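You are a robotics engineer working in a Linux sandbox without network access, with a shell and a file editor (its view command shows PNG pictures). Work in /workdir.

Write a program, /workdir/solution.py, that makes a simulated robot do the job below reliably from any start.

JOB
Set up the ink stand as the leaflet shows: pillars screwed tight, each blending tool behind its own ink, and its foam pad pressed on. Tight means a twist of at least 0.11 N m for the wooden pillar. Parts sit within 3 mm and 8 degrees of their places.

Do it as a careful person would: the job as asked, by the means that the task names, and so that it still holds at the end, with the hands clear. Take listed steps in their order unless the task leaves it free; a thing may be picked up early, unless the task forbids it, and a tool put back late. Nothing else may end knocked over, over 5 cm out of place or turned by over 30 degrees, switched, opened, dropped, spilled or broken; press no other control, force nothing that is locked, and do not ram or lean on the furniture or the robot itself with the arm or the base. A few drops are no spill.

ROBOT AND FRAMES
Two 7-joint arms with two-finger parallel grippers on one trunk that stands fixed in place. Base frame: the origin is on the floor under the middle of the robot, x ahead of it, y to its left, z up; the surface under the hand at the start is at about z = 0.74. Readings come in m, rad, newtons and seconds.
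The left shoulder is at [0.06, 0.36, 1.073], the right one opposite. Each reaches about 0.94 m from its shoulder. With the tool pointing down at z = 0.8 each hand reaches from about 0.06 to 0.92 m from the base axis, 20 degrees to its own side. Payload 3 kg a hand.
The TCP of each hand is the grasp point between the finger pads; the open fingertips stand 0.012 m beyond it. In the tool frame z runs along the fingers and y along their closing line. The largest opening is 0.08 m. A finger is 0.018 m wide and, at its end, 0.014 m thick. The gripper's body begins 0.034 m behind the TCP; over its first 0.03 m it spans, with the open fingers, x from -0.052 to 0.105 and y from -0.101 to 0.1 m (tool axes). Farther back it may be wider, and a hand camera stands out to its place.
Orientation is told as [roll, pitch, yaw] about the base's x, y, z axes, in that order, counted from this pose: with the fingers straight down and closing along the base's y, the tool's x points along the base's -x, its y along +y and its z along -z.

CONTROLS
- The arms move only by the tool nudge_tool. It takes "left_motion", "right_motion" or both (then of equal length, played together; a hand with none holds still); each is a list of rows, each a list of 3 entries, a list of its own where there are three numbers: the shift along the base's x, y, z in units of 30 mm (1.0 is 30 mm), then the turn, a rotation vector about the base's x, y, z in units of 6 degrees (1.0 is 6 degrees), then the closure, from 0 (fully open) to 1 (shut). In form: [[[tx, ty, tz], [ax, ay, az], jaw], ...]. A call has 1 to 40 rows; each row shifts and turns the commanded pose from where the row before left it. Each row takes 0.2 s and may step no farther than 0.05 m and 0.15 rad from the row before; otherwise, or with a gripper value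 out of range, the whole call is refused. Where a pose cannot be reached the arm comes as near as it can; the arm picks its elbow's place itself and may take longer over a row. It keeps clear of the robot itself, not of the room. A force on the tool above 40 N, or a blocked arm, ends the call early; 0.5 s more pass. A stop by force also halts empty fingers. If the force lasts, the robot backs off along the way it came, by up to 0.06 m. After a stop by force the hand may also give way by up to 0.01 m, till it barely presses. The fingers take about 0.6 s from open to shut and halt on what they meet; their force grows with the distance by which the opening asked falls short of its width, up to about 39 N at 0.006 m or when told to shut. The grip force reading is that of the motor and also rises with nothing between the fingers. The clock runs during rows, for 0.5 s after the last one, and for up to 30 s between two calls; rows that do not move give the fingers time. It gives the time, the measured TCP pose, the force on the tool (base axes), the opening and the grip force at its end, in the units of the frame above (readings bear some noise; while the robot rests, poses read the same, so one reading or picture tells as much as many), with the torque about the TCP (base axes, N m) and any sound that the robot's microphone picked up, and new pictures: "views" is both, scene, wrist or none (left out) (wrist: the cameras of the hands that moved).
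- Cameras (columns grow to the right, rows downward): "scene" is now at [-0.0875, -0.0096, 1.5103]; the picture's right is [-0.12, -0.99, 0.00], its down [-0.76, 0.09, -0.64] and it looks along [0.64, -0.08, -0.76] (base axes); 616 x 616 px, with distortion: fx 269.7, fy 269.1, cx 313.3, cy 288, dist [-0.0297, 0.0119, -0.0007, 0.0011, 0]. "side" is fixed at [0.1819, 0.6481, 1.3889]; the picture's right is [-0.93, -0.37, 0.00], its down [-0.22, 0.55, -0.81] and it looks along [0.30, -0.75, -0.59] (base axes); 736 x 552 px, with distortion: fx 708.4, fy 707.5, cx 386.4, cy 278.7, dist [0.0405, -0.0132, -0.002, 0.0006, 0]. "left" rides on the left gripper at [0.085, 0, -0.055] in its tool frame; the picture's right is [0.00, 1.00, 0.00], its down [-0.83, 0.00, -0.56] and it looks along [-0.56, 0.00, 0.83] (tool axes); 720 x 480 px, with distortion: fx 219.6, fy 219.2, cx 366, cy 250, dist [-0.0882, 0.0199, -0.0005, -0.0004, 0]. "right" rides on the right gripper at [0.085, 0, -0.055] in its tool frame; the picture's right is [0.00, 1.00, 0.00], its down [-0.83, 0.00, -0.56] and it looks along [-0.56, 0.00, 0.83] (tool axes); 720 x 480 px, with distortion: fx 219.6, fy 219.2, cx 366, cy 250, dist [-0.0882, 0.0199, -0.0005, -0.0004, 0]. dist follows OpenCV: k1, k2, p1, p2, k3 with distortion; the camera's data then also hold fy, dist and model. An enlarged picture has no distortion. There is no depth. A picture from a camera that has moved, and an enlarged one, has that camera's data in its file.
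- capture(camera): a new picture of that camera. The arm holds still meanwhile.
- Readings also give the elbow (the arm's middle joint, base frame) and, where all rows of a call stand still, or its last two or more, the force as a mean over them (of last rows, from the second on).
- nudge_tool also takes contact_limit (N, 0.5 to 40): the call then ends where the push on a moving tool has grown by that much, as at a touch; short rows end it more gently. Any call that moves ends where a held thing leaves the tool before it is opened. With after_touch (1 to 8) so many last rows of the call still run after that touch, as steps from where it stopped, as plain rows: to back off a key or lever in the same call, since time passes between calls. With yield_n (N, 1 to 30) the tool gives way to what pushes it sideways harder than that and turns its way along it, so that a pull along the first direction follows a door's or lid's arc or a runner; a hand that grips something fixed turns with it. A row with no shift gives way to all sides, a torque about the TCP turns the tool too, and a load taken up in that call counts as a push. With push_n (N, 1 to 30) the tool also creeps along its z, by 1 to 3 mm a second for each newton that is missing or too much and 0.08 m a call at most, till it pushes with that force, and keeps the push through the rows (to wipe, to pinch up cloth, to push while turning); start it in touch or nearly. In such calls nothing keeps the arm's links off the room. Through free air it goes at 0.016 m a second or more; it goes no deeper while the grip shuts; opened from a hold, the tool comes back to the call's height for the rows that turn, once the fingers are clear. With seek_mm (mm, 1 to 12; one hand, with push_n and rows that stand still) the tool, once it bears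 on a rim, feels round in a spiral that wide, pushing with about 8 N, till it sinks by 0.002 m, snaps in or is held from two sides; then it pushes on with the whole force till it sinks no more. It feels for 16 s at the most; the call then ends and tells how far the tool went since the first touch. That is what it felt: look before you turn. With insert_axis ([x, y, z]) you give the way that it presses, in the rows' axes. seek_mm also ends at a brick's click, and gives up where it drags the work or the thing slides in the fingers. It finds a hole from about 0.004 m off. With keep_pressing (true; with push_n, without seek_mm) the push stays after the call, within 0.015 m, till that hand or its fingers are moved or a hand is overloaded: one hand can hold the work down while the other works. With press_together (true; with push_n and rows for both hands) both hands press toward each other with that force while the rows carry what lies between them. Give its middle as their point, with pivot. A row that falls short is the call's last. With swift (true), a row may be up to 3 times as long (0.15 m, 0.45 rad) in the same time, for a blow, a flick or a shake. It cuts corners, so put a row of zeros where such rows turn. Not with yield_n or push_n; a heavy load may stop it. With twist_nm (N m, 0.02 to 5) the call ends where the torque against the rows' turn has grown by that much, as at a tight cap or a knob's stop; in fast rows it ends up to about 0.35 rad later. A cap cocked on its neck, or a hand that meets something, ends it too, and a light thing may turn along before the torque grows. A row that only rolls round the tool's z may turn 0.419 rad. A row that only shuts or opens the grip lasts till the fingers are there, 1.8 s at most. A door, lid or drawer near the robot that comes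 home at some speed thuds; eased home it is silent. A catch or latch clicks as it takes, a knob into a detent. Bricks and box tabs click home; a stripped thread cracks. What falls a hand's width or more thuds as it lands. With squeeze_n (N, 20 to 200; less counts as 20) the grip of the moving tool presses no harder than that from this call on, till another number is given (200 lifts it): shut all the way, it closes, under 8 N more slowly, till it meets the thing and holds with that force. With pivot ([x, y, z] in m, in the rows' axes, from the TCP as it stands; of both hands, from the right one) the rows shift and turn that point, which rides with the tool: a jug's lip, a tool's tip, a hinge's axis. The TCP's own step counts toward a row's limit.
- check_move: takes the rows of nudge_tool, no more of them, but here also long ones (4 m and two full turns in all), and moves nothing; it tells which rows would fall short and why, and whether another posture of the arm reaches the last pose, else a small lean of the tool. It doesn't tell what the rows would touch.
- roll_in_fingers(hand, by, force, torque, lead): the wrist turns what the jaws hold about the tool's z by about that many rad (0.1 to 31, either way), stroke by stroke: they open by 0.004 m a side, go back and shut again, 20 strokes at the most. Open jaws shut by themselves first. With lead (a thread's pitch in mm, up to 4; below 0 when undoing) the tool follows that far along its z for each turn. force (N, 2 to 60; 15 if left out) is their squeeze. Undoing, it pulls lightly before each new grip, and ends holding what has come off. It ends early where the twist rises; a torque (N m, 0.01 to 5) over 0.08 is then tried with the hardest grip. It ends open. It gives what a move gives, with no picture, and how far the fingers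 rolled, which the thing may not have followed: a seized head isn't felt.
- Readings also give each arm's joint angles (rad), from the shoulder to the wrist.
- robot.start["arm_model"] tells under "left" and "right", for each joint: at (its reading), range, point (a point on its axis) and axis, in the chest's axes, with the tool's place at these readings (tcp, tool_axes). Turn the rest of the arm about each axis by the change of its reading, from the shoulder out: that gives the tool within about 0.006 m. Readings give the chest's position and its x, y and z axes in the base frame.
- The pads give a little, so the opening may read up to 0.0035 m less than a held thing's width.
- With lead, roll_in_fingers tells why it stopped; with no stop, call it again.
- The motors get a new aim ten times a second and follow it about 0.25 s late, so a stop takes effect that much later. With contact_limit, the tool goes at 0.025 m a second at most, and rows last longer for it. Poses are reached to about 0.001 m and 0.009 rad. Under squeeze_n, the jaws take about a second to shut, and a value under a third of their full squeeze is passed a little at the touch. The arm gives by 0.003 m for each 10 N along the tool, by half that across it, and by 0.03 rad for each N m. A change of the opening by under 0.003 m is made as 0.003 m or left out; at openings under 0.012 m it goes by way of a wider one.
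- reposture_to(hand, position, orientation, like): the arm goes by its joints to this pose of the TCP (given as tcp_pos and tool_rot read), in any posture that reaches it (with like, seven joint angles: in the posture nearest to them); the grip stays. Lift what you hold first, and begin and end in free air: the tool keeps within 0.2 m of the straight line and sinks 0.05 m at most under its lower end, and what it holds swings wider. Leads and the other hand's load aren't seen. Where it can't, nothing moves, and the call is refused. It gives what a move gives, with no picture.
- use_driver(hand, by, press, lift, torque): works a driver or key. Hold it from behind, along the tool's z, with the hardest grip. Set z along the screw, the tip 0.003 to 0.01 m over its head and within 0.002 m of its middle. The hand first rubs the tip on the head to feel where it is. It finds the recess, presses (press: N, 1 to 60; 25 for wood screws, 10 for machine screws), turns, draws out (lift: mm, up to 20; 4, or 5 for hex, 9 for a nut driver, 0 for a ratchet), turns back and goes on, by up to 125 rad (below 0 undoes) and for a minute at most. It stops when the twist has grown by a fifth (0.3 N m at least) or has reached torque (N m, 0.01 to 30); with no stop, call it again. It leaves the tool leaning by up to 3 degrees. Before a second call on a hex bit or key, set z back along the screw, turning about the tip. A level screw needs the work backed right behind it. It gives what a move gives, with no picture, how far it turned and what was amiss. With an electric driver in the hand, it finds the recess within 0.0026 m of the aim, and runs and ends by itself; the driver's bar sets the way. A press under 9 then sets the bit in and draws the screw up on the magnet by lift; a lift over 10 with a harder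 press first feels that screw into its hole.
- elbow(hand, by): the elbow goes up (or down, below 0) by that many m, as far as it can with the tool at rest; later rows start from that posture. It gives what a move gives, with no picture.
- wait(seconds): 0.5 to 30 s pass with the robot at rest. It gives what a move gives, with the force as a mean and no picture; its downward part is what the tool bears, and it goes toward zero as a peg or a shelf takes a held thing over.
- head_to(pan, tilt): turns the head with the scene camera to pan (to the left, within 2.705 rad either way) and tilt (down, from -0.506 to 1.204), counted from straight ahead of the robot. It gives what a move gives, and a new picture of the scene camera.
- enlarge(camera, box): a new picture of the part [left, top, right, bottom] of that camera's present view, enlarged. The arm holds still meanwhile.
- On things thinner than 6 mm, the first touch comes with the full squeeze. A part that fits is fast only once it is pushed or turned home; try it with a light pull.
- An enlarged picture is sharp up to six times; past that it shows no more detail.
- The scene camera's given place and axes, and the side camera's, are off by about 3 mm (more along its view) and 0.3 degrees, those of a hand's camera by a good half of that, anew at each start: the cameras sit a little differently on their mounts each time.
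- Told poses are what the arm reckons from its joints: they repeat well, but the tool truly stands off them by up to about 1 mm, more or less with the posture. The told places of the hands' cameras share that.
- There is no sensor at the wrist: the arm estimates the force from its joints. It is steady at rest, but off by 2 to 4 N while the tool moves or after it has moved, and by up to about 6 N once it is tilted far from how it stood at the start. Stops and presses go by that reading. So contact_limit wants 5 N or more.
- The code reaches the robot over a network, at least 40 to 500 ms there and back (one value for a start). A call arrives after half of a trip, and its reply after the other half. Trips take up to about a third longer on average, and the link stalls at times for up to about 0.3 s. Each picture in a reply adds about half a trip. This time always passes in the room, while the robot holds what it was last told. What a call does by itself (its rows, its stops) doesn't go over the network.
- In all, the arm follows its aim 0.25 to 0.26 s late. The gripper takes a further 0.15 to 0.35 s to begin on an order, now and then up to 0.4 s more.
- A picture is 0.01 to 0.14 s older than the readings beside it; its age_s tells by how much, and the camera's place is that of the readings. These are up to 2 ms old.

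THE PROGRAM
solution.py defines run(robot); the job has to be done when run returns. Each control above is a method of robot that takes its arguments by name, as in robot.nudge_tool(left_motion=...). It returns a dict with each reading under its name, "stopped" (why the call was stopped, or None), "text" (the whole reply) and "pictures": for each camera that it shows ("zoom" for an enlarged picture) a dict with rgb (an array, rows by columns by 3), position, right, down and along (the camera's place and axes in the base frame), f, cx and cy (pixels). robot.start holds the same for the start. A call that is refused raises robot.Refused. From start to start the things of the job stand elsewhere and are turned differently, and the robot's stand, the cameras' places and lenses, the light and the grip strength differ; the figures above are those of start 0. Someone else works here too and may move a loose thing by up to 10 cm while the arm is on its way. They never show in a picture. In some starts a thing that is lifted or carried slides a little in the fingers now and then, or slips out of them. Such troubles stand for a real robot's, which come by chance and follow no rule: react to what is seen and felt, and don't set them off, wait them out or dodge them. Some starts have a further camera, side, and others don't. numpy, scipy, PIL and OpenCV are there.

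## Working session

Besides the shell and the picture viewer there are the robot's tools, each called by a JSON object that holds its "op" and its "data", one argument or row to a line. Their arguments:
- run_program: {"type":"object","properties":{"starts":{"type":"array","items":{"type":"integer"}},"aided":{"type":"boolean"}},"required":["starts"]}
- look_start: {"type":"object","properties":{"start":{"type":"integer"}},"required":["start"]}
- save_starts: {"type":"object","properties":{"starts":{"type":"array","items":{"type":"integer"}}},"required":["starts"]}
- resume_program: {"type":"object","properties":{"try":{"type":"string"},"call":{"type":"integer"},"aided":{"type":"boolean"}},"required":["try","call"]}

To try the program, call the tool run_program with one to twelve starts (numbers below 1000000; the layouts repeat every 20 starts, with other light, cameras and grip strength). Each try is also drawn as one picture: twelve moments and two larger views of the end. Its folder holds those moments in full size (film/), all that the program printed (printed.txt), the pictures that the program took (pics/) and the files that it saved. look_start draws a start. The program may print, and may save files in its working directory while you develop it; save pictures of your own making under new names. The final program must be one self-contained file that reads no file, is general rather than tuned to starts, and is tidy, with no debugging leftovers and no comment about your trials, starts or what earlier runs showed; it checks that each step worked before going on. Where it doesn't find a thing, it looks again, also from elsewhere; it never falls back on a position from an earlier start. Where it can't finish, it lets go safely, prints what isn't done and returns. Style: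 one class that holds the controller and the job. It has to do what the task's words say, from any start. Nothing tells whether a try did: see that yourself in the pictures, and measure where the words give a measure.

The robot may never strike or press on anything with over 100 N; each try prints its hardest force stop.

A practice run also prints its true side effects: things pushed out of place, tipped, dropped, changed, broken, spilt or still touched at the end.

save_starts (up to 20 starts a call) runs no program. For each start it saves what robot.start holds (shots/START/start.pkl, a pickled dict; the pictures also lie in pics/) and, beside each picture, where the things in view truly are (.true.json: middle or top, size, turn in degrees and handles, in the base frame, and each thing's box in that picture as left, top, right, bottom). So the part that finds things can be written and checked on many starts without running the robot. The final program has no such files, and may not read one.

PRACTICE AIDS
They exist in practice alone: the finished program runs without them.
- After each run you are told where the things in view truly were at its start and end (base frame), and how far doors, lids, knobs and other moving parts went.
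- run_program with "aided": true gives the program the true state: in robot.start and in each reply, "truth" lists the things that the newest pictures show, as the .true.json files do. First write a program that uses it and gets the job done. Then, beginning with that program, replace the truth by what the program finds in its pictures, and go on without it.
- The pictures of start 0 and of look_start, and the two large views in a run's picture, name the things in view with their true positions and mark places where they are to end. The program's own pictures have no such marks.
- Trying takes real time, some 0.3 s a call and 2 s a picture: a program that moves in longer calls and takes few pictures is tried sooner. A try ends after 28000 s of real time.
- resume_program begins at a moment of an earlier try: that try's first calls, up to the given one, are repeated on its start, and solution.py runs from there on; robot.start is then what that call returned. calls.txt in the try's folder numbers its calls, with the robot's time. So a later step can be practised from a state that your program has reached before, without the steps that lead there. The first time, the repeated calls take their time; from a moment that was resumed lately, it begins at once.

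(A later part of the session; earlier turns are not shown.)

```bash
cd /workdir && ls && ls tries 2>/dev/null | tail -20; cat dev/brief.sh; cat dev/tr.sh
```

```text
data
dev
pics
runs
shots
solution.py
src
src_v1
start0
#!/bin/bash
# brief.sh RUNPREFIX [max lines] : the notable lines of each trace
for d in /workdir/runs/$1*; do echo "== $(basename $d)"; grep -E "Setback|NOT IN|RESUME|reviewed|SOUND|Error|stopped|check:|None|Note" $d/trace.txt | grep -v "changed by as much\|torque asked\|^     \|inspect \(pillar\|rail\)" | sed 's/; the commanded.*//; s/ cpu[0-9]*//' | cut -c1-150 | head -${2:-12}; done
#!/bin/bash
# tr.sh RUN from to [width] : trace lines of these calls
awk -v a=$2 -v b=$3 '{ if (match($0,/^ *\[[0-9]+/)) { s=substr($0,RSTART,RLENGTH); gsub(/[ \[]/,"",s); n=s+0 } if (n>=a && n<=b) print }' /workdir/runs/$1/trace.txt | grep -v "settled\|changed by as much" | sed 's/; the commanded.*//; s/ cpu[0-9]*//; s/, / /g' | cut -c1-${4:-170}
```

```bash
cd /workdir && wc -l src/*.py && cat src/p1_head.py src/p4b_hand.py
```

```text
  118 src/p1_head.py
  120 src/p2_geom.py
  198 src/p3_vision.py
  273 src/p4_find.py
  190 src/p4b_hand.py
  681 src/p5_job.py
  116 src/p6_dev.py
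 1696 total
"""Sets up the ink stand as its leaflet shows, with two arms and their cameras.

Poses are 4 x 4 matrices in the base frame, lengths are metres and angles radians.
Things are found by fitting the edges of their known shapes to enlarged pictures.
"""
import collections
import contextlib
import functools
import itertools
from types import SimpleNamespace

import cv2
import numpy as np
from numpy.linalg import inv as inverse
from scipy.spatial.transform import Rotation

HANDS = ("left", "right")
SIDE = {"left": 1.0, "right": -1.0}
UP = np.array([0.0, 0.0, 1.0])
TABLE_Z = 0.74

# The kit, in the frame of the base plate: middle of its top, x from the pockets to the studs.
TABLE_LEVEL, BOARD_LEVEL, RACK_LEVEL, LEAFLET_LEVEL = -0.028, -0.018, 0.044, 0.109
STUD_X, STUD_Y, STUD_HEIGHT = 0.030, 0.128, 0.012
POCKET_X, POCKET_HALF, POCKET_DEPTH = -0.032, 0.01675, 0.007
PLACES_Y = (0.088, 0.044, 0.0, -0.044, -0.088)
PILLAR_LENGTH, PIN_LENGTH = 0.066, 0.015
RAIL_THICKNESS = 0.008
HEAD_HEIGHT, PAD_HEIGHT = 0.015, 0.011
DRAWING_SCALE = 0.3135


def box(x0, x1, y0, y1, z0, z1):
    low, high = np.array([x0, y0, z0]), np.array([x1, y1, z1])
    return "box", (low + high) / 2, np.abs(high - low) / 2


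def cylinder(radius, z0, z1, x=0.0, y=0.0):
    return "cylinder", np.array([x, y, (z0 + z1) / 2]), np.array([radius, radius, (z1 - z0) / 2])


SOLIDS = {
    "plate": [box(-0.06, 0.06, -0.146, 0.146, BOARD_LEVEL, 0)]
    + [cylinder(0.003, 0, STUD_HEIGHT, STUD_X, y) for y in (-STUD_Y, STUD_Y)],
    "leaflet": [box(-0.1485, 0.1485, -0.21, 0.21, -0.02, 0)],
    "drawing": [],
    "board": [box(-0.13, 0.17, -0.37, 0.37, TABLE_LEVEL, BOARD_LEVEL), box(-0.6, 0.8, -1, 1, -0.1, TABLE_LEVEL)]
    + [box(0.103, 0.157, y - 0.008, y + 0.008, BOARD_LEVEL, -0.003) for y in (-0.06, 0.06)]
    + [box(0.034 * i, 0.068 * i, 0.122 * j, 0.155 * j, BOARD_LEVEL, -0.004) for i in (-1, 1) for j in (-1, 1)],
    "rack": [box(-0.057, 0.057, -0.077, 0.077, BOARD_LEVEL - RACK_LEVEL, 0)],
    "pillar": [cylinder(0.012, -0.0325, 0.0325), cylinder(0.0028, 0.0325, 0.0325 + PIN_LENGTH)],
    "rail": [box(-0.02, 0.02, -0.142, 0.142, -0.004, 0.004)],
    "cube": [box(-0.0158, 0.0158, -0.0158, 0.0158, -0.0098, 0.0098)],
    "tool": [cylinder(0.015, -0.0075, 0.0075), cylinder(0.0059, -0.034, -0.0075),
             cylinder(0.0075, -0.053, -0.034), cylinder(0.0045, -0.0595, -0.053)],
    "pad": [cylinder(0.0147, -0.0055, 0.0047)],
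}

# Edges to look for. The last figure is 1 where the inside is the brighter side, -1 where it is
# the darker one and 0 where any change of colour will do.
#   rect: x, y, z, half x, half y     ring: x, y, z, radius
#   flanks: z0, z1, radius            corners: z0, z1, half side
EDGES = {
    "plate": [("rect", 0, 0, 0, 0.06, 0.146, 1)]
    + [("rect", POCKET_X, y, 0, POCKET_HALF, POCKET_HALF, -1) for y in PLACES_Y],
    "leaflet": [("rect", 0, 0, 0, 0.1485, 0.21, 1)]
    + [("rect", x, y, 0, 0.0645, 0.0492, 1) for x in (-0.074, 0.057) for y in 0.1005 * np.arange(-1.5, 2)],
    "drawing": [("rect", 0, 0, 0, 0.06 * DRAWING_SCALE, 0.146 * DRAWING_SCALE, -1)]
    + [("ring", x * DRAWING_SCALE, y * DRAWING_SCALE, 0, 0.016 * DRAWING_SCALE, 0)
       for x in (STUD_X, POCKET_X) for y in PLACES_Y],
    "rack": [("rect", 0, 0, 0, 0.057, 0.077, 1)],
    "pillar": [("flanks", -0.031, 0.031, 0.012, 0), ("ring", 0, 0, -0.0325, 0.012, 0),
               ("ring", 0, 0, 0.0332, 0.012, 0), ("flanks", 0.0335, 0.0435, 0.0028, 0)],
    "rail": [("rect", 0, 0, 0.004, 0.02, 0.142, 0)]
    + [("ring", 0, y, 0.004, 0.008, -1) for y in PLACES_Y]
    + [("ring", 0, y, 0.004, 0.0033, -1) for y in (-STUD_Y, STUD_Y)],
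    "cube": [("ring", 0, 0, 0.01, 0.0124, 1), ("ring", 0, 0, 0.01, 0.0113, -1),
             ("rect", 0, 0, 0.01, 0.0135, 0.0135, 0), ("rect", 0, 0, 0.0097, 0.0157, 0.0157, 0),
             ("rect", 0, 0, 0.001, 0.016, 0.016, -1), ("rect", 0, 0, -0.0097, 0.0158, 0.0158, 0),
             ("corners", -0.009, 0.009, 0.0157, 0)],
    "tool": [("ring", 0, 0, 0.0075, 0.0146, 0), ("ring", 0, 0, -0.0075, 0.015, 0),
             ("flanks", -0.007, 0.006, 0.015, 0), ("flanks", -0.029, -0.022, 0.0059, -1),
             ("flanks", -0.049, -0.042, 0.0076, -1), ("ring", 0, 0, -0.0595, 0.0045, -1)],
    "pad": [("ring", 0, 0, 0.0047, 0.0148, 0), ("ring", 0, 0, -0.0005, 0.015, 0),
            ("ring", 0, 0, -0.0055, 0.015, 0), ("flanks", -0.005, 0.004, 0.015, 0)],
}

# Lines on the surfaces along which a thing shows each of its colours.
PAINTS = {
    "plate": {"white": [("rect", 0.025, 0, 0, 0.025, 0.11, 0)]},
    "leaflet": {"white": [("rect", 0, 0, 0, 0.14, 0.2, 0)]},
    "drawing": {},
    "rack": {"wood": [("rect", 0, 0, 0, 0.05, 0.07, 0)]},
    "pillar": {"wood": [("ring", 0, 0, z, 0.012, 0) for z in (-0.02, 0, 0.02)] + [("ring", 0, 0, 0.0325, 0.008, 0)],
               "brass": [("ring", 0, 0, z, 0.0028, 0) for z in (0.037, 0.04, 0.042, 0.044)]
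               + [("ring", 0, 0, 0.0475, 0.001, 0)]},
    "rail": {"white": [("rect", 0, 0, 0.004, 0.014, 0.115, 0)]},
    "cube": {"ink": [("ring", 0, 0, 0.01, 0.007, 0), ("rect", 0, 0, 0.0055, 0.016, 0.016, 0)],
             "white": [("rect", 0, 0, -0.0055, 0.016, 0.016, 0), ("ring", 0, 0, -0.01, 0.01, 0)]},
    "tool": {"ink": [("ring", 0, 0, z, 0.015, 0) for z in (-0.003, 0.001)],
             "black": [("ring", 0, 0, 0.0075, 0.009, 0), ("ring", 0, 0, -0.045, 0.0075, 0)]},
    "pad": {"ink": [("ring", 0, 0, 0.0047, 0.011, 0), ("ring", 0, 0, 0.002, 0.015, 0)],
            "foam": [("ring", 0, 0, 0.0047, 0.012, 0)],
            "grey": [("ring", 0, 0, -0.0055, 0.009, 0)]},
}

# The ranges of hue, saturation and brightness that a colour keeps in any light.
INKS = {"red": (-10, 13), "brown": (17, 31), "yellow": (39, 56), "green": (66, 150), "blue": (205, 250)}
SHADES = {"white": [(-60, 300), (0, 0.22), (60, 300)], "black": [(-60, 300), (0, 0.25), (0, 90)],
          "grey": [(-60, 300), (0, 0.25), (60, 230)], "wood": [(28, 44), (0.25, 0.62), (80, 300)],
          "brass": [(33, 52), (0.45, 1), (80, 300)], "ink": [(-60, 300), (0.22, 1), (15, 300)],
          "foam": [(-60, 300), (0.3, 1), (70, 300)]}

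# How each kind of thing may lie: its tilt, and the turn after which it looks the same again.
USUAL_RESTS = {"rail": [(0, np.pi)], "cube": [(0, np.pi / 2)], "tool": [(0, 0)], "pad": [(0, 0)],
               "pillar": [(0, 0), (np.pi / 2, 2 * np.pi)]}
OTHER_RESTS = {"cube": [(np.pi / 2, 2 * np.pi), (np.pi, np.pi / 2)], "tool": [(1.42, 2 * np.pi), (np.pi, 0)],
               "pad": [(np.pi / 2, 2 * np.pi), (np.pi, 0)]}


# ---------------------------------------------------------------- the hand

DOWN = np.diag([-1.0, 1.0, -1.0])
CAMERA_MOUNT = frame(spin(y=-0.5966) @ spin(z=np.pi / 2), (0.085, 0, -0.055))
CAMERA_SOLIDS = [box(0.07, 0.106, -0.016, 0.016, -0.1, -0.047), box(0.02, 0.07, -0.016, 0.016, -0.11, -0.07)]
SIGHT_LINE = np.linspace(0.25, 1, 12)[:, None] * CAMERA_MOUNT[:3, 3]
WIDTH = {"pillar": 0.024, "rail": 0.04, "cube": 0.032, "tool": 0.03, "pad": 0.03}
PERIOD = {"rail": np.pi, "cube": np.pi / 2}

# Ways to hold each kind: cost, leans of the hand about its closing line in degrees, the pinched
# point (x, z) of the thing, and how far that point lies beyond the TCP.
GRIPS = {
    "pillar": [(0, [0], (0, 0.021), 0.0035), (0, [68, 76], (0, 0.018), 0.0045),
               (1, [60, 84, -48, -55], (0, 0.018), 0.0055), (2, [70, 90, 110, -70, -90, -110], (0, 0), 0.0045),
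               (3, [70, 90, 110, -70, -90, -110], (0, -0.02), 0.0045), (3, [90, -90, -110], (0, 0.022), 0.0045)],
    "rail": [(0, [0], (0, 0), 0.005), (0.5, [0], (0, 0), 0.0098)],
    "cube": [(0, [-11, -17], (-0.003, 0.004), 0.007), (0, [-11, -17], (-0.003, 0.007), 0.009),
             (0.5, [-24], (-0.003, 0.005), 0.008), (1, [0, 12, 24], (0, 0.004), 0.007),
             (1, [45, 62, 75, 90, -50, -90, 115, -135, 155, -155, 180], (0, 0), 0.008)],
    "tool": [(0, [0], (0, 0.002), 0.007), (1, [12, -12], (0, 0.002), 0.008),
             (1, [58, 66, 82, 100, -42, -50, -82, -100], (0, 0), 0.004), (2, [180, 150, -140], (0, -0.03), 0.004)],
    "pad": [(0, [0], (0, 0.001), 0.008), (1, [10, -10], (0, 0.001), 0.0085),
            (1.5, [20], (-0.003, 0.001), 0.0098), (1.5, [-20], (0.003, 0.001), 0.0098),
            (2, [32], (-0.004, 0.001), 0.0115), (2, [-32], (0.004, 0.001), 0.0115),
            (1, [62, 75, 90, -50, -90, 115], (0, 0), 0.006), (1, [180, 156, -156], (0, -0.001), 0.0115)],
}


def grips(kind):
    """Each way to hold a thing: its cost and the tool's pose in the thing's frame."""
    across = frame(spin(z=np.pi / 2 if kind == "rail" else 0))
    return [(cost + 0.1 * rank, across @ frame(spin(y=np.radians(lean)), (x, 0, z)) @ frame(DOWN, back * UP))
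            for cost, leans, (x, z), back in GRIPS[kind] for rank, lean in enumerate(leans)]


def touches(point):
    """Tool poses, the more upright ones first, in which the shut fingertips rest on a point."""
    for lean in np.radians([0, -11, 11, -22, 22, -35, 35]):
        yield [frame(spin(z=yaw) @ spin(y=lean) @ DOWN, point) @ shift(0.009 * np.sign(lean), 0, -0.012)
               for yaw in np.arange(24) * np.pi / 12]


def variants(kind, pose):
    """The poses in which a thing looks the same."""
    if kind not in PERIOD:
        azimuth = heading(pose[:3, 2]) if tilt_of(pose) > 0.1 else 0.0
        pose = frame(spin(*swing(UP, pose[:3, 2])) @ spin(z=azimuth), pose[:3, 3])
    return [pose @ frame(spin(z=angle)) for angle in np.arange(0, 6.28, PERIOD.get(kind, np.pi / 12))]


def hand_solids(opening):
    solids = [box(-0.021, 0.021, -0.101, 0.101, -0.1, -0.033), box(-0.032, 0.032, -0.06, 0.06, -0.1, -0.065),
              box(-0.052, -0.028, -0.016, 0.016, -0.1, -0.039), cylinder(0.055, -0.27, -0.1)]
    for way in (-1, 1):
        for half, thickness, z0, z1 in ((0.009, 0.0145, -0.006, 0.012), (0.0105, 0.021, -0.015, -0.006),
                                        (0.0105, 0.0265, -0.033, -0.015)):
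            solids.append(box(-half, half, way * opening / 2, way * (opening / 2 + thickness), z0, z1))
    return solids


@functools.lru_cache(maxsize=None)
def hand_skin(millimetres):
    return skin(hand_solids(millimetres / 1000) + CAMERA_SOLIDS)


def gauge(solids):
    """A function that gives the gaps between some points and those solids that are nearer than within."""
    poses = inverse(np.reshape([into for _, into, _ in solids], (-1, 4, 4)))
    extents = (np.abs(poses[:, :3, :3]) * np.reshape([half for _, _, half in solids], (-1, 1, 3))).sum(2)

    def gaps(points, within):
        low, high, found = poses[:, :3, 3] - extents - within, poses[:, :3, 3] + extents + within, [within]
        for k in np.flatnonzero(((high > points.min(0)) & (low < points.max(0))).all(1)):
            near = points[points[:, 2] < high[k, 2]]
            near = near[((near > low[k]) & (near < high[k])).all(1)]
            if len(near):
                found.append(min(within, distance_to(solids[k:k + 1], near).min()))
        return np.array(found)

    return gaps


def raised(tool, height):
    """The tool drawn upward, square to its closing line."""
    return shift(*(height * unit(UP - tool[2, 1] * tool[:3, 1]))) @ tool


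def rows_between(start, goal, jaw, stride):
    """The rows of nudge_tool that lead straight from one pose to another."""
    step = difference(goal, start)
    count = int(max(np.linalg.norm(step[:3]) / stride, np.linalg.norm(step[3:]) / 0.145)) + 1
    return [[(step[:3] / count / 0.03).tolist(), (step[3:] / count / np.radians(6)).tolist(), jaw]] * count


def still_rows(count, jaw):
    return [[[0.0, 0.0, 0.0], [0.0, 0.0, 0.0], jaw]] * count


# ---------------------------------------------------------------- the arm

EASY_POSTURE = np.array([0, -0.3, 0, 2.4, 0, 1.0, 0])
ELBOW_UP = np.array([0, 0, 2e-5, 0, 1e-5, 0, 0])
COMFORT = np.array([0.4, 0.4, 0.4, 0.2, 1.2, 0.4, 1.5])
LEVERS = np.array([1, 1, 1, 0.3, 0.3, 0.3])
WRIST_ROOM, HAND_ROOM, LONGEST_SWEEP = 0.075, 0.025, 0.55


def arm_of(start, hand):
    """An arm's model in the base frame, with each joint as a screw."""
    model, chest = start["arm_model"][hand], frame(np.transpose(start["chest axes"]), start["chest position"])
    axes, points, screws = model["axis"] @ chest[:3, :3].T, apply(chest, model["point"]), np.zeros((7, 1, 4, 4))
    screws[:, 0, :3, :3], screws[:, 0, :3, 3] = np.cross(np.eye(3), axes[:, None]), np.cross(points, axes)
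    return SimpleNamespace(axes=axes, points=points, screws=screws, at=model["at"], limits=np.transpose(model["range"]),
                           tool=chest @ frame(np.transpose(model["tool_axes"]), model["tcp"]))


def forward(arm, postures):
    """For each posture: the tool's pose, three points inside the bulges of the wrist, and the Jacobian."""
    turns = (postures - arm.at).T[..., None, None]
    moves = np.eye(4) + np.sin(turns) * arm.screws + (1 - np.cos(turns)) * (arm.screws @ arm.screws)
    links = np.stack(list(itertools.accumulate(moves, np.matmul)), 1)
    axes, points = (np.einsum("njab,jb->nja", links[..., :3, :3], local) for local in (arm.axes, arm.points))
    tools, points = links[:, -1] @ arm.tool, points + links[..., :3, 3]
    wrists = [points[:, 5] + 0.085 * axes[:, 5], points[:, 5] - 0.085 * axes[:, 5], tools[:, :3] @ [0, 0, -0.23, 1]]
    jacobians = np.concatenate([np.cross(axes, tools[:, None, :3, 3] - points), axes], 2) * LEVERS
    return tools, np.stack(wrists, 1), jacobians


def follow(arm, postures, tools, rounds=4, pull=np.zeros(7)):
    """Where the postures lead as the tool goes to new poses, and how awkward that is; infinitely if out of reach."""
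    for _ in range(rounds):
        reached, _, jacobians = forward(arm, postures)
        turns = Rotation.from_matrix(tools[:, :3, :3] @ reached[:, :3, :3].swapaxes(1, 2)).as_rotvec()
        errors = np.c_[tools[:, :3, 3] - reached[:, :3, 3], turns] * LEVERS
        damping = np.diag(pull) + (1e-5 + 0.1 * (errors ** 2).sum(1))[:, None, None] * np.eye(7)
        slopes = jacobians @ errors[..., None] - (pull * postures)[..., None]
        steps = np.linalg.solve(jacobians @ jacobians.swapaxes(1, 2) + damping, slopes)[..., 0]
        postures = postures + steps / np.maximum(1, 2 * np.abs(steps).max(1, keepdims=True))
    margins = np.minimum(postures - arm.limits[0], arm.limits[1] - postures)
    agility = np.linalg.svd(jacobians, compute_uv=False)[:, -1]
    strain = 2 * (np.maximum(1 - margins / COMFORT, 0) ** 2).sum(1) + (0.03 / agility) ** 2
    strain[((margins / COMFORT).min(1) < 0.12) | (np.abs(errors).max(1) > 0.001)] = np.inf
    return postures, strain


def easy_postures(arm, tools):
    """Joint angles for each of the tool poses, with the elbow up and the forearm little rolled."""
    offsets = tools[:, :2] @ [0, 0, -0.2, 1] - arm.points[0, :2]
    azimuths = np.arctan2(offsets[:, 1], offsets[:, 0])
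    yaws = np.arctan2(-tools[:, 1, 0] - tools[:, 0, 1], tools[:, 1, 1] - tools[:, 0, 0])
    postures, middle = np.tile(EASY_POSTURE, (len(tools), 1)), arm.limits[:, 6].mean()
    postures[:, 0] = arm.axes[0, 2] * azimuths
    postures[:, 6] = middle + wrap(arm.axes[0, 2] * (azimuths - yaws) - middle)
    return follow(arm, postures, tools, 12, ELBOW_UP)[0]


def lifted(tools, level):
    """The poses, with those that are lower raised to that level."""
    tools = np.array(tools)
    tools[:, 2, 3] = np.maximum(tools[:, 2, 3], level)
    return tools


def strains(arm, tools, gaps):
    """How awkward each pose and the way down to it are for the arm; infinitely where the wrist has no room."""
    postures, worst = easy_postures(arm, tools), np.zeros(len(tools))
    worst[[gaps(wrist, WRIST_ROOM).min() < WRIST_ROOM for wrist in forward(arm, postures)[1]]] = np.inf
    for level in TABLE_Z + np.array([0, 0.07, 0.12, 0.17, 0.22]):
        postures, strain = follow(arm, postures, lifted(tools, level))
        worst = np.maximum(worst, strain)
    return worst


def next_sweep(arm, posture, ends, floor, points, gaps):
    """A move by the joints from above one tool pose towards another, as low as leaves the points on the hand room."""
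    postures = np.r_[[posture], easy_postures(arm, ends[1:])]
    for level in max(floor, ends[:, 2, 3].min()) + np.arange(0, 0.3, 0.025):
        tops = lifted(ends, level)
        postures, strain = follow(arm, postures, tops)
        count = int(max(apart(*tops) / 0.025, np.abs(postures[1] - postures[0]).max() / 0.08)) + 2
        way = np.linspace(*postures, count + 1)
        tools, wrists, _ = forward(arm, way)
        if strain[1] < np.inf and gaps(np.concatenate(wrists), WRIST_ROOM).min() >= WRIST_ROOM \
                and all(gaps(apply(tool, points), HAND_ROOM).min() >= HAND_ROOM for tool in tools):
            length = np.linalg.norm(np.diff(tools[:, :3, 2:], axis=0) * [0.5, 1], axis=(1, 2)).sum()
            stop = count // int(1 + length / LONGEST_SWEEP)
            return SimpleNamespace(level=level, start=tops[0], end=tools[stop], posture=way[stop])
    return None
```

```bash
cd /workdir && sed -n 1,345p src/p5_job.py
```

```text
# ---------------------------------------------------------------- the job

COUNT = {"pillar": 2, "rail": 1, "cube": 5, "tool": 5, "pad": 5}
HOST = {"pillar": "plate", "rail": "plate", "cube": "plate", "tool": "rail", "pad": "tool"}
ENTRY = {"pillar": 0.019, "rail": 0.022, "cube": 0.016, "tool": 0.06, "pad": 0.014}
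LINE_UP = {"pillar": 0.017, "rail": 0.02, "cube": 0.009, "tool": 0.057, "pad": 0.0015}
DROPS = {"pillar": [0.0], "rail": [0.0], "cube": np.arange(0.0005, 0.015, 0.001),
         "tool": [0.0005, 0.005, 0.012, 0.02, 0.03], "pad": [0.0016, 0.003, 0.005]}
TIGHT_TORQUE, PAD_PRESS, DRAG_PRESS = 0.16, 19, 7
SLACK, SLIDE = 0.0026, 0.01
MOST_SETBACKS, MOST_MOVES = 7, 70


def clearance(kind, pose):
    """How far a thing has to rise from where it rests to be free."""
    return ENTRY["tool"] if kind == "tool" and tilt_of(pose) < 0.5 else 0.012


class Setback(Exception):
    """A step did not work; the robot looks around again and has another go."""


class InkStand:
    """Controls the robot and does the job."""

    def __init__(self, robot):
        self.robot = robot
        self.readings = dict(robot.start)
        self.arms = {hand: arm_of(robot.start, hand) for hand in HANDS}
        self.lenses = dict(robot.start["pictures"])
        self.mounts = dict.fromkeys(HANDS, CAMERA_MOUNT)
        self.gains = dict.fromkeys(self.lenses, (1, 1, 1))
        self.jaws = dict.fromkeys(HANDS, 0.0)
        self.working = None
        self.held = None
        self.plates = {}
        self.fixtures = {}
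        self.things = []
        self.order = None
        self.out_of_reach = []
        self.misses = collections.Counter()
        self.surveys = self.moves = self.setbacks = 0

    # ---- moving

    def call(self, control, **arguments):
        reply = getattr(self.robot, control)(**arguments)
        self.readings.update(reply)
        return reply.get("stopped")

    def tool(self, hand):
        rotation = Rotation.from_euler("xyz", self.readings[hand + "_tool_rot"]).as_matrix()
        return frame(rotation @ DOWN, self.readings[hand + "_tcp_pos"])

    def opening(self, hand):
        return self.readings[hand + "_opening"]

    def play(self, hand, rows, **options):
        return self.call("nudge_tool", **{hand + "_motion": rows}, **options)

    def move(self, hand, goal, stride=0.02, **options):
        rows = rows_between(self.tool(hand), goal, self.jaws[hand], stride)
        return self.play(hand, rows + still_rows(1, self.jaws[hand]), **options)

    def feel_to(self, hand, goal, limit, slack):
        """Moves gently till the hand meets something; tells whether it got near enough to the goal."""
        for _ in range(2):
            self.move(hand, goal, contact_limit=limit)
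            if apart(self.tool(hand), goal) < slack:
                return True
        return False

    def settle(self, hand, goal, lever=0.05):
        """Creeps to a nearby pose; the joints stick, so that may take several small moves."""
        for attempt in range(6):
            error = difference(goal, self.tool(hand)) * [1, 1, 0.6, lever, lever, lever]
            if np.abs(error).max() < 0.00025 + 0.00005 * attempt or self.move(hand, goal):
                return

    def set_opening(self, hand, opening, **options):
        self.jaws[hand] = float(np.clip(1 - opening / 0.08, 0, 1))
        self.play(hand, still_rows(2, self.jaws[hand]), **options)

    def solids(self, without=None):
        parts = list(self.fixtures.items()) + [(t.kind, t.pose) for t in self.things if t is not without]
        return [solid for kind, pose in parts for solid in placed(SOLIDS[kind], pose)]

    def use(self, hand):
        """Only one hand at a time works over the table."""
        if self.working not in (None, hand):
            self.park(self.working)
        self.working = hand

    def park(self, hand):
        self.travel(hand, frame(DOWN, (0.39, 0.57 * SIDE[hand], 1.08)))

    def travel(self, hand, goal):
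        """Takes a hand, with what it holds, up, over everything else and down to a pose."""
        self.use(hand)
        points, gaps = hand_skin(round(80 * (1 - self.jaws[hand]))), gauge(self.solids(self.held))
        if self.held:
            points = np.r_[hand_skin(40), apply(self.held.in_hand, skin(SOLIDS[self.held.kind]))]
        stopped, floor = None, TABLE_Z
        for _ in range(7):
            if np.linalg.norm(difference(goal, self.tool(hand)) * [1, 1, 0, 0.1, 0.1, 0.1]) < 0.014:
                stopped = self.move(hand, goal, 0.045)
                break
            sweep = next_sweep(self.arms[hand], self.readings[hand + "_joint angles"],
                               np.array([self.tool(hand), goal]), floor, points, gaps)
            if sweep is None:
                break
            try:
                stopped = self.move(hand, sweep.start, 0.045) or self.call(
                    "reposture_to", hand=hand, position=sweep.end[:3, 3].tolist(), like=sweep.posture.tolist(),
                    orientation=Rotation.from_matrix(sweep.end[:3, :3] @ DOWN).as_euler("xyz").tolist())
            except self.robot.Refused:
                floor = sweep.level + 0.05
            if stopped:
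                break
        short = not stopped and np.abs(difference(goal, self.tool(hand)) * [1, 1, 1, 0.1, 0.1, 0.1]).max() > 0.006
        if short or "blocked" in str(stopped):
            self.out_of_reach.append((hand, goal))
        if short or stopped:
            raise Setback(stopped or f"the {hand} arm finds no way there")

    # ---- looking

    def look(self, camera, points):
        """An enlarged view that takes in the points."""
        lens, screens = self.lenses[camera], []
        if camera in HANDS:
            pose = self.tool(camera) @ self.mounts[camera]
            screens = placed(hand_solids(self.opening(camera)), self.tool(camera))
        else:
            pose = camera_pose(lens)
        local = apply(inverse(pose), points)
        flat = np.clip(local[:, :2] / np.maximum(local[:, 2:], 0.01), -2, 2)
        square = (flat ** 2).sum(1, keepdims=True)
        pixels = lens["f"] * flat * (1 + lens["dist"][0] * square + lens["dist"][1] * square ** 2)
        size = np.array(lens["rgb"].shape[1::-1])
        low = np.clip(pixels.min(0) + [lens["cx"], lens["cy"]], 0, size - 60)
        high = np.clip(pixels.max(0) + [lens["cx"], lens["cy"]], low + 60, size)
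        picture = self.robot.enlarge(camera=camera, box=[int(v) for v in (*low, *high)])["pictures"]["zoom"]
        return make_view(picture, pose, self.gains[camera], screens)

    def look_at(self, camera, kind, pose, margin):
        shape = [(name, middle, half + margin) for name, middle, half in SOLIDS[kind]]
        return self.look(camera, apply(pose, corners_of(shape)))

    def hold_camera(self, hand, place, yaw, pitch):
        """Brings a hand's camera to a place over the kit."""
        plate = self.fixtures["plate"]
        rotation = plate[:3, :3] @ spin(z=np.radians(yaw)) @ spin(y=np.radians(pitch)) @ DOWN
        self.travel(hand, frame(rotation, apply(plate, place) - rotation @ CAMERA_MOUNT[:3, 3]))

    def balance(self, camera, plate, views):
        """Sets a camera's colour gains so that the plate looks grey."""
        colours = paint_samples("plate", "white", plate, views) / self.gains[camera]
        colours = colours[colours.max(1) <= max(245, np.percentile(colours.max(1), 20))]
        self.gains[camera] = 1 / np.median(colours / colours.mean(1, keepdims=True), 0)

    def find_kit(self):
        """Finds the plate, the rack and the leaflet with the head, and reads the order of the inks."""
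        for hand in HANDS:
            self.park(hand)
        area = box(0.28, 0.95, -0.5, 0.5, TABLE_Z, TABLE_Z + 0.05)
        for pan, tilt in ((0, 0.85), (0.2, 0.7), (-0.2, 0.7), (0, 0.6)):
            self.call("head_to", pan=pan, tilt=tilt)
            self.lenses["scene"] = self.readings["pictures"]["scene"]
            view = self.look("scene", corners_of([area]) + [0, pan, 0])
            grid = tiles(shift(z=TABLE_Z - TABLE_LEVEL), (0.3, 0.85), (-0.4, 0.4), 0.01)
            plate, quality = find_flat("plate", [spin(z=a) for a in np.linspace(-0.6, 0.6, 17)], grid, 0.01, view)
            if quality < 0.6:
                continue
            self.balance("scene", plate, [view])
            view = self.look("scene", apply(plate, corners_of([box(0.1, 0.4, -0.36, 0.4, 0, 0.2)])))
            leans = [plate[:3, :3] @ spin(z=a) @ spin(y=-np.pi / 3) for a in np.linspace(-0.4, 0.4, 17)]
            grid = tiles(plate @ shift(z=LEAFLET_LEVEL), (0.15, 0.5), (-0.35, 0.35), 0.01)
            leaflet, _ = find_flat("leaflet", leans, grid, 0.01, view)
            self.order = None if leaflet is None else read_order(leaflet, self.look_at("scene", "leaflet", leaflet, 0))
            if self.order:
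                self.fixtures = {"plate": plate, "board": plate, "leaflet": leaflet}
                return
        raise Setback("the base plate or the leaflet cannot be seen")

    def calibrate(self, hand):
        """Looks at the plate from four sides to learn where it is and how the camera sits on the hand."""
        side, plate, views = -SIDE[hand], self.fixtures["plate"], []
        for place, yaw, pitch in (((-0.06, 0, 0.2), 0, 0), ((-0.04, -0.04 * side, 0.17), 45 * side, 22),
                                  ((0, -0.11 * side, 0.19), 90 * side, 0), ((0.03, -0.04 * side, 0.2), 130 * side, 10)):
            self.hold_camera(hand, place, yaw, pitch)
            views.append(self.look_at(hand, "plate", plate, 0.012))
        grid = tiles(frame(plate[:3, :3], (*plate[:2, 3], TABLE_Z - TABLE_LEVEL)), (-0.1, 0.1), (-0.1, 0.1), 0.005)
        plate, quality = find_flat("plate", [spin(z=heading(plate[:3, 0]))], grid, 0.005, views[0])
        if quality > 0.4:
            level = frame(spin(z=heading(plate[:3, 0])), (*plate[:2, 3], TABLE_Z - TABLE_LEVEL))
            plate, correction, quality = fit_mount(level, views)
        if quality < 0.6:
            raise Setback(f"the {hand} hand's camera does not show the base plate")
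        self.mounts[hand] = self.mounts[hand] @ correction
        self.plates[hand] = self.fixtures["plate"] = self.fixtures["board"] = plate
        self.balance(hand, plate, views)

    def overviews(self, hand):
        """Wide views of the hand's half of the table, each time from other places."""
        if hand not in self.plates:
            self.calibrate(hand)
        views = []
        for k, y in enumerate((0.06, 0.24, 0.42)):
            x, pitch = ((-0.09, 8), (0.06, 30), (-0.02, 18))[(k % 2 + self.surveys) % 3]
            self.hold_camera(hand, (x, y * SIDE[hand], 0.31), 0, pitch)
            area = box(-0.21, 0.25, -0.28, 0.28, BOARD_LEVEL, BOARD_LEVEL)
            views.append(self.look(hand, apply(self.plates[hand] @ shift(y=0.9 * y * SIDE[hand]), corners_of([area]))))
        return views

    def survey(self):
        """Finds all the parts that are not in their places yet."""
        hands = sorted(HANDS, key=lambda hand: hand != self.working)
        views = [view for hand in hands for view in self.overviews(hand)]
        self.surveys += 1
        plate = self.fixtures["plate"]
        region = plate, (-0.22, 0.28), (-0.6, 0.6)
        grid = tiles(plate @ shift(z=RACK_LEVEL), *region[1:], 0.006)
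        guesses = itertools.islice(likely_poses("rack", [frame(plate[:3, :3])], grid, views, 0.006), 12)
        racks = [judged("rack", guess, views, [0.01, 0.01, 0.0001, 0.0005, 0.0005, 0.1], 0.007) for guess, _ in guesses]
        rack = max(racks, key=lambda thing: thing.merit, default=None)
        if rack and rack.merit > 0.5:
            self.fixtures["rack"] = rack.pose
        self.things = [thing for thing in self.things if thing.seat is not None]
        ground = self.solids()
        views = [behind(view, [solid for solid in ground if inverse(solid[1])[2, 3] > plate[2, 3] - 0.01])
                 for view in views]
        missing = {kind: COUNT[kind] - len(self.seated(kind)) for kind in COUNT}
        found = []
        seen = [sighting(kind, shift(z=rise) @ self.seat_pose(kind, seat, self.working), views)
                for kind in self.unfinished()[:1] for seat in self.free_seats(kind) for rise in (0, 0.007)]
        for rests in (USUAL_RESTS, OTHER_RESTS):
            for kind in rests:
                sure = [thing for thing in found if thing.merit > 0.76]
                wanted = missing[kind] - sum(thing.kind == kind for thing in sure)
                if wanted:
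                    known = self.things + [thing for thing in sure if thing.merit > 0.84]
                    seen += sightings(kind, rests[kind], region, ground, views, known, wanted)
                    chosen = distinct(seen, views)
                    found = [thing for name in COUNT
                             for thing in [other for other in chosen if other.kind == name][:missing[name]]]
        self.things += found

    def inspect(self, hand, thing, *other_poses):
        """Measures a thing from close by; it is near where it was or near one of the other poses."""
        solids = self.solids(thing)
        views = [behind(self.look_at(hand, thing.kind, thing.pose, 0.015), solids)]
        seen = best_of(sighting(thing.kind, thing.pose, views), (sighting(thing.kind, p, views) for p in other_poses))
        if thing.kind == "pad" and tilt_of(thing.pose) < 0.5:
            seen = best_of(flat_pad(thing.pose[:3, 3], solids, views), [seen], 0.1)
        if seen.merit < 0.45 and seen.quality < 0.75:
            raise Setback(f"the {thing.kind} is not where it was")
        thing.pose = seen.pose
        if seen.hue is not None and seen.merit > 0.8 * seen.quality:
            thing.hue = seen.hue

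    def inspect_held(self, hand, also=np.zeros((0, 3))):
        """Measures how the held thing sits in the fingers; the view also takes in the points given."""
        thing, tool = self.held, self.tool(hand)
        view = self.look(hand, np.r_[apply(tool @ thing.in_hand, 1.3 * corners_of(SOLIDS[thing.kind])), also])
        soft = thing.kind == "pad"
        squash = np.diag([1, self.opening(hand) / WIDTH["pad"] if soft else 1, 1, 1])

        def attempt(slide, x=0.0, lean=0.0, swivel=0.03 if soft else 0.1):
            start = shift(z=-slide) @ tool @ frame(spin(y=lean), (x, 0, 0))
            guess = start @ squash @ thing.in_hand
            freedom = [0.0004, 0.0004, 0.002] if soft else [0.002, 0.0005, 0.004]
            pose, quality = fit(thing.kind, guess, [view], freedom + [0.015, swivel, 0.015], 0.003, tool[:3, :3])
            return SimpleNamespace(pose=stepped(start @ thing.in_hand, difference(pose, guess)), merit=quality)

        slides = np.arange(0, {"pillar": 0.022, "pad": 0.007}.get(thing.kind, 0.01), 0.003)
        seen = best_of(best_of(attempt(0.0, swivel=0.01), [attempt(0.0)]), map(attempt, slides[1:]))
        if seen.merit < 0.65 and not soft:
            others = itertools.product((0, 0.005, 0.01), (-0.005, 0, 0.005), (-0.2, 0, 0.2))
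            seen = best_of(seen, itertools.starmap(attempt, others))
        if seen.merit < 0.35:
            raise Setback(f"the {thing.kind} does not sit well in the fingers")
        thing.pose, thing.in_hand = seen.pose, inverse(tool) @ seen.pose
        return view

    def gripped(self, hand):
        give = 0.013 if self.held.kind == "pad" else 0.005
        return -give < self.opening(hand) - WIDTH[self.held.kind] < 0.003

    def check_grip(self, hand):
        if not self.gripped(hand):
            raise Setback(f"the {self.held.kind} is not in the fingers")

    # ---- planning

    def seated(self, kind):
        return [thing for thing in self.things if thing.kind == kind and thing.seat is not None]

    def loose(self, kind):
        return [thing for thing in self.things if thing.kind == kind and thing.seat is None]

    def free_seats(self, kind):
        return [seat for seat in range(COUNT[kind]) if all(thing.seat != seat for thing in self.seated(kind))]

    def seat_for(self, thing):
        """The number of the place where a loose thing belongs, or None if its colour is unclear."""
        free = self.free_seats(thing.kind)
        if "ink" not in PAINTS[thing.kind]:
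            return free[0]
        others = [other for other in self.loose(thing.kind) if other is not thing]
        ink = name_inks([other.hue for other in [thing] + others], [self.order[k] for k in free])[0]
        return ink and self.order.index(ink)

    def seat_pose(self, kind, seat, hand):
        rail_top = PILLAR_LENGTH + RAIL_THICKNESS
        place = {"plate": (0, 0, 0), "pillar": (STUD_X, STUD_Y * (-1) ** seat, PILLAR_LENGTH / 2),
                 "rail": (STUD_X, 0, rail_top - RAIL_THICKNESS / 2),
                 "cube": (POCKET_X, PLACES_Y[seat], 0.01 - POCKET_DEPTH),
                 "tool": (STUD_X, PLACES_Y[seat], rail_top + HEAD_HEIGHT / 2),
                 "pad": (STUD_X, PLACES_Y[seat], rail_top + HEAD_HEIGHT + PAD_HEIGHT / 2)}[kind]
        return self.plates[hand] @ shift(*place)

    def free_spots(self, thing, near):
        """A few spots on the plate or the board with level room for a thing, the nearest first."""
        plate, solids = self.fixtures["plate"], self.solids(thing)
        solids += placed([box(-0.05, -0.014, -0.11, 0.11, 0, 0.005)], plate)
        spots = np.concatenate(tiles(plate, (-0.1, 0.14), (-0.34, 0.34), 0.02))
        spots[:, 2] = surface_under(solids, spots)
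        for radius, angle in itertools.product((0.015, 0.03), np.arange(12) * np.pi / 6):
            around = spots + radius * np.array([np.cos(angle), np.sin(angle), 0])
            spots = spots[np.abs(surface_under(solids, around) - spots[:, 2]) < 0.001]
        spots = spots[(distance_to(solids, spots + 0.04 * UP) > 0.039) & (spots[:, 2] < plate[2, 3] + 0.002)]
        chosen = []
        for spot in sorted(spots, key=lambda spot: np.linalg.norm(spot - near)):
            if all(np.linalg.norm(spot - other) > 0.07 for other in chosen):
                chosen.append(spot)
        return chosen[:4]

    def stopovers(self, thing, near):
        """Groups of poses in which to set a thing down to grip it anew, the most useful first."""
        spots = self.free_spots(thing, near)
        tilts = {"pillar": [0, np.pi / 2], "tool": [1.42], "rail": []}.get(thing.kind, [0, 0.5, np.pi / 2, 1.8])
        for tilt in tilts:
```

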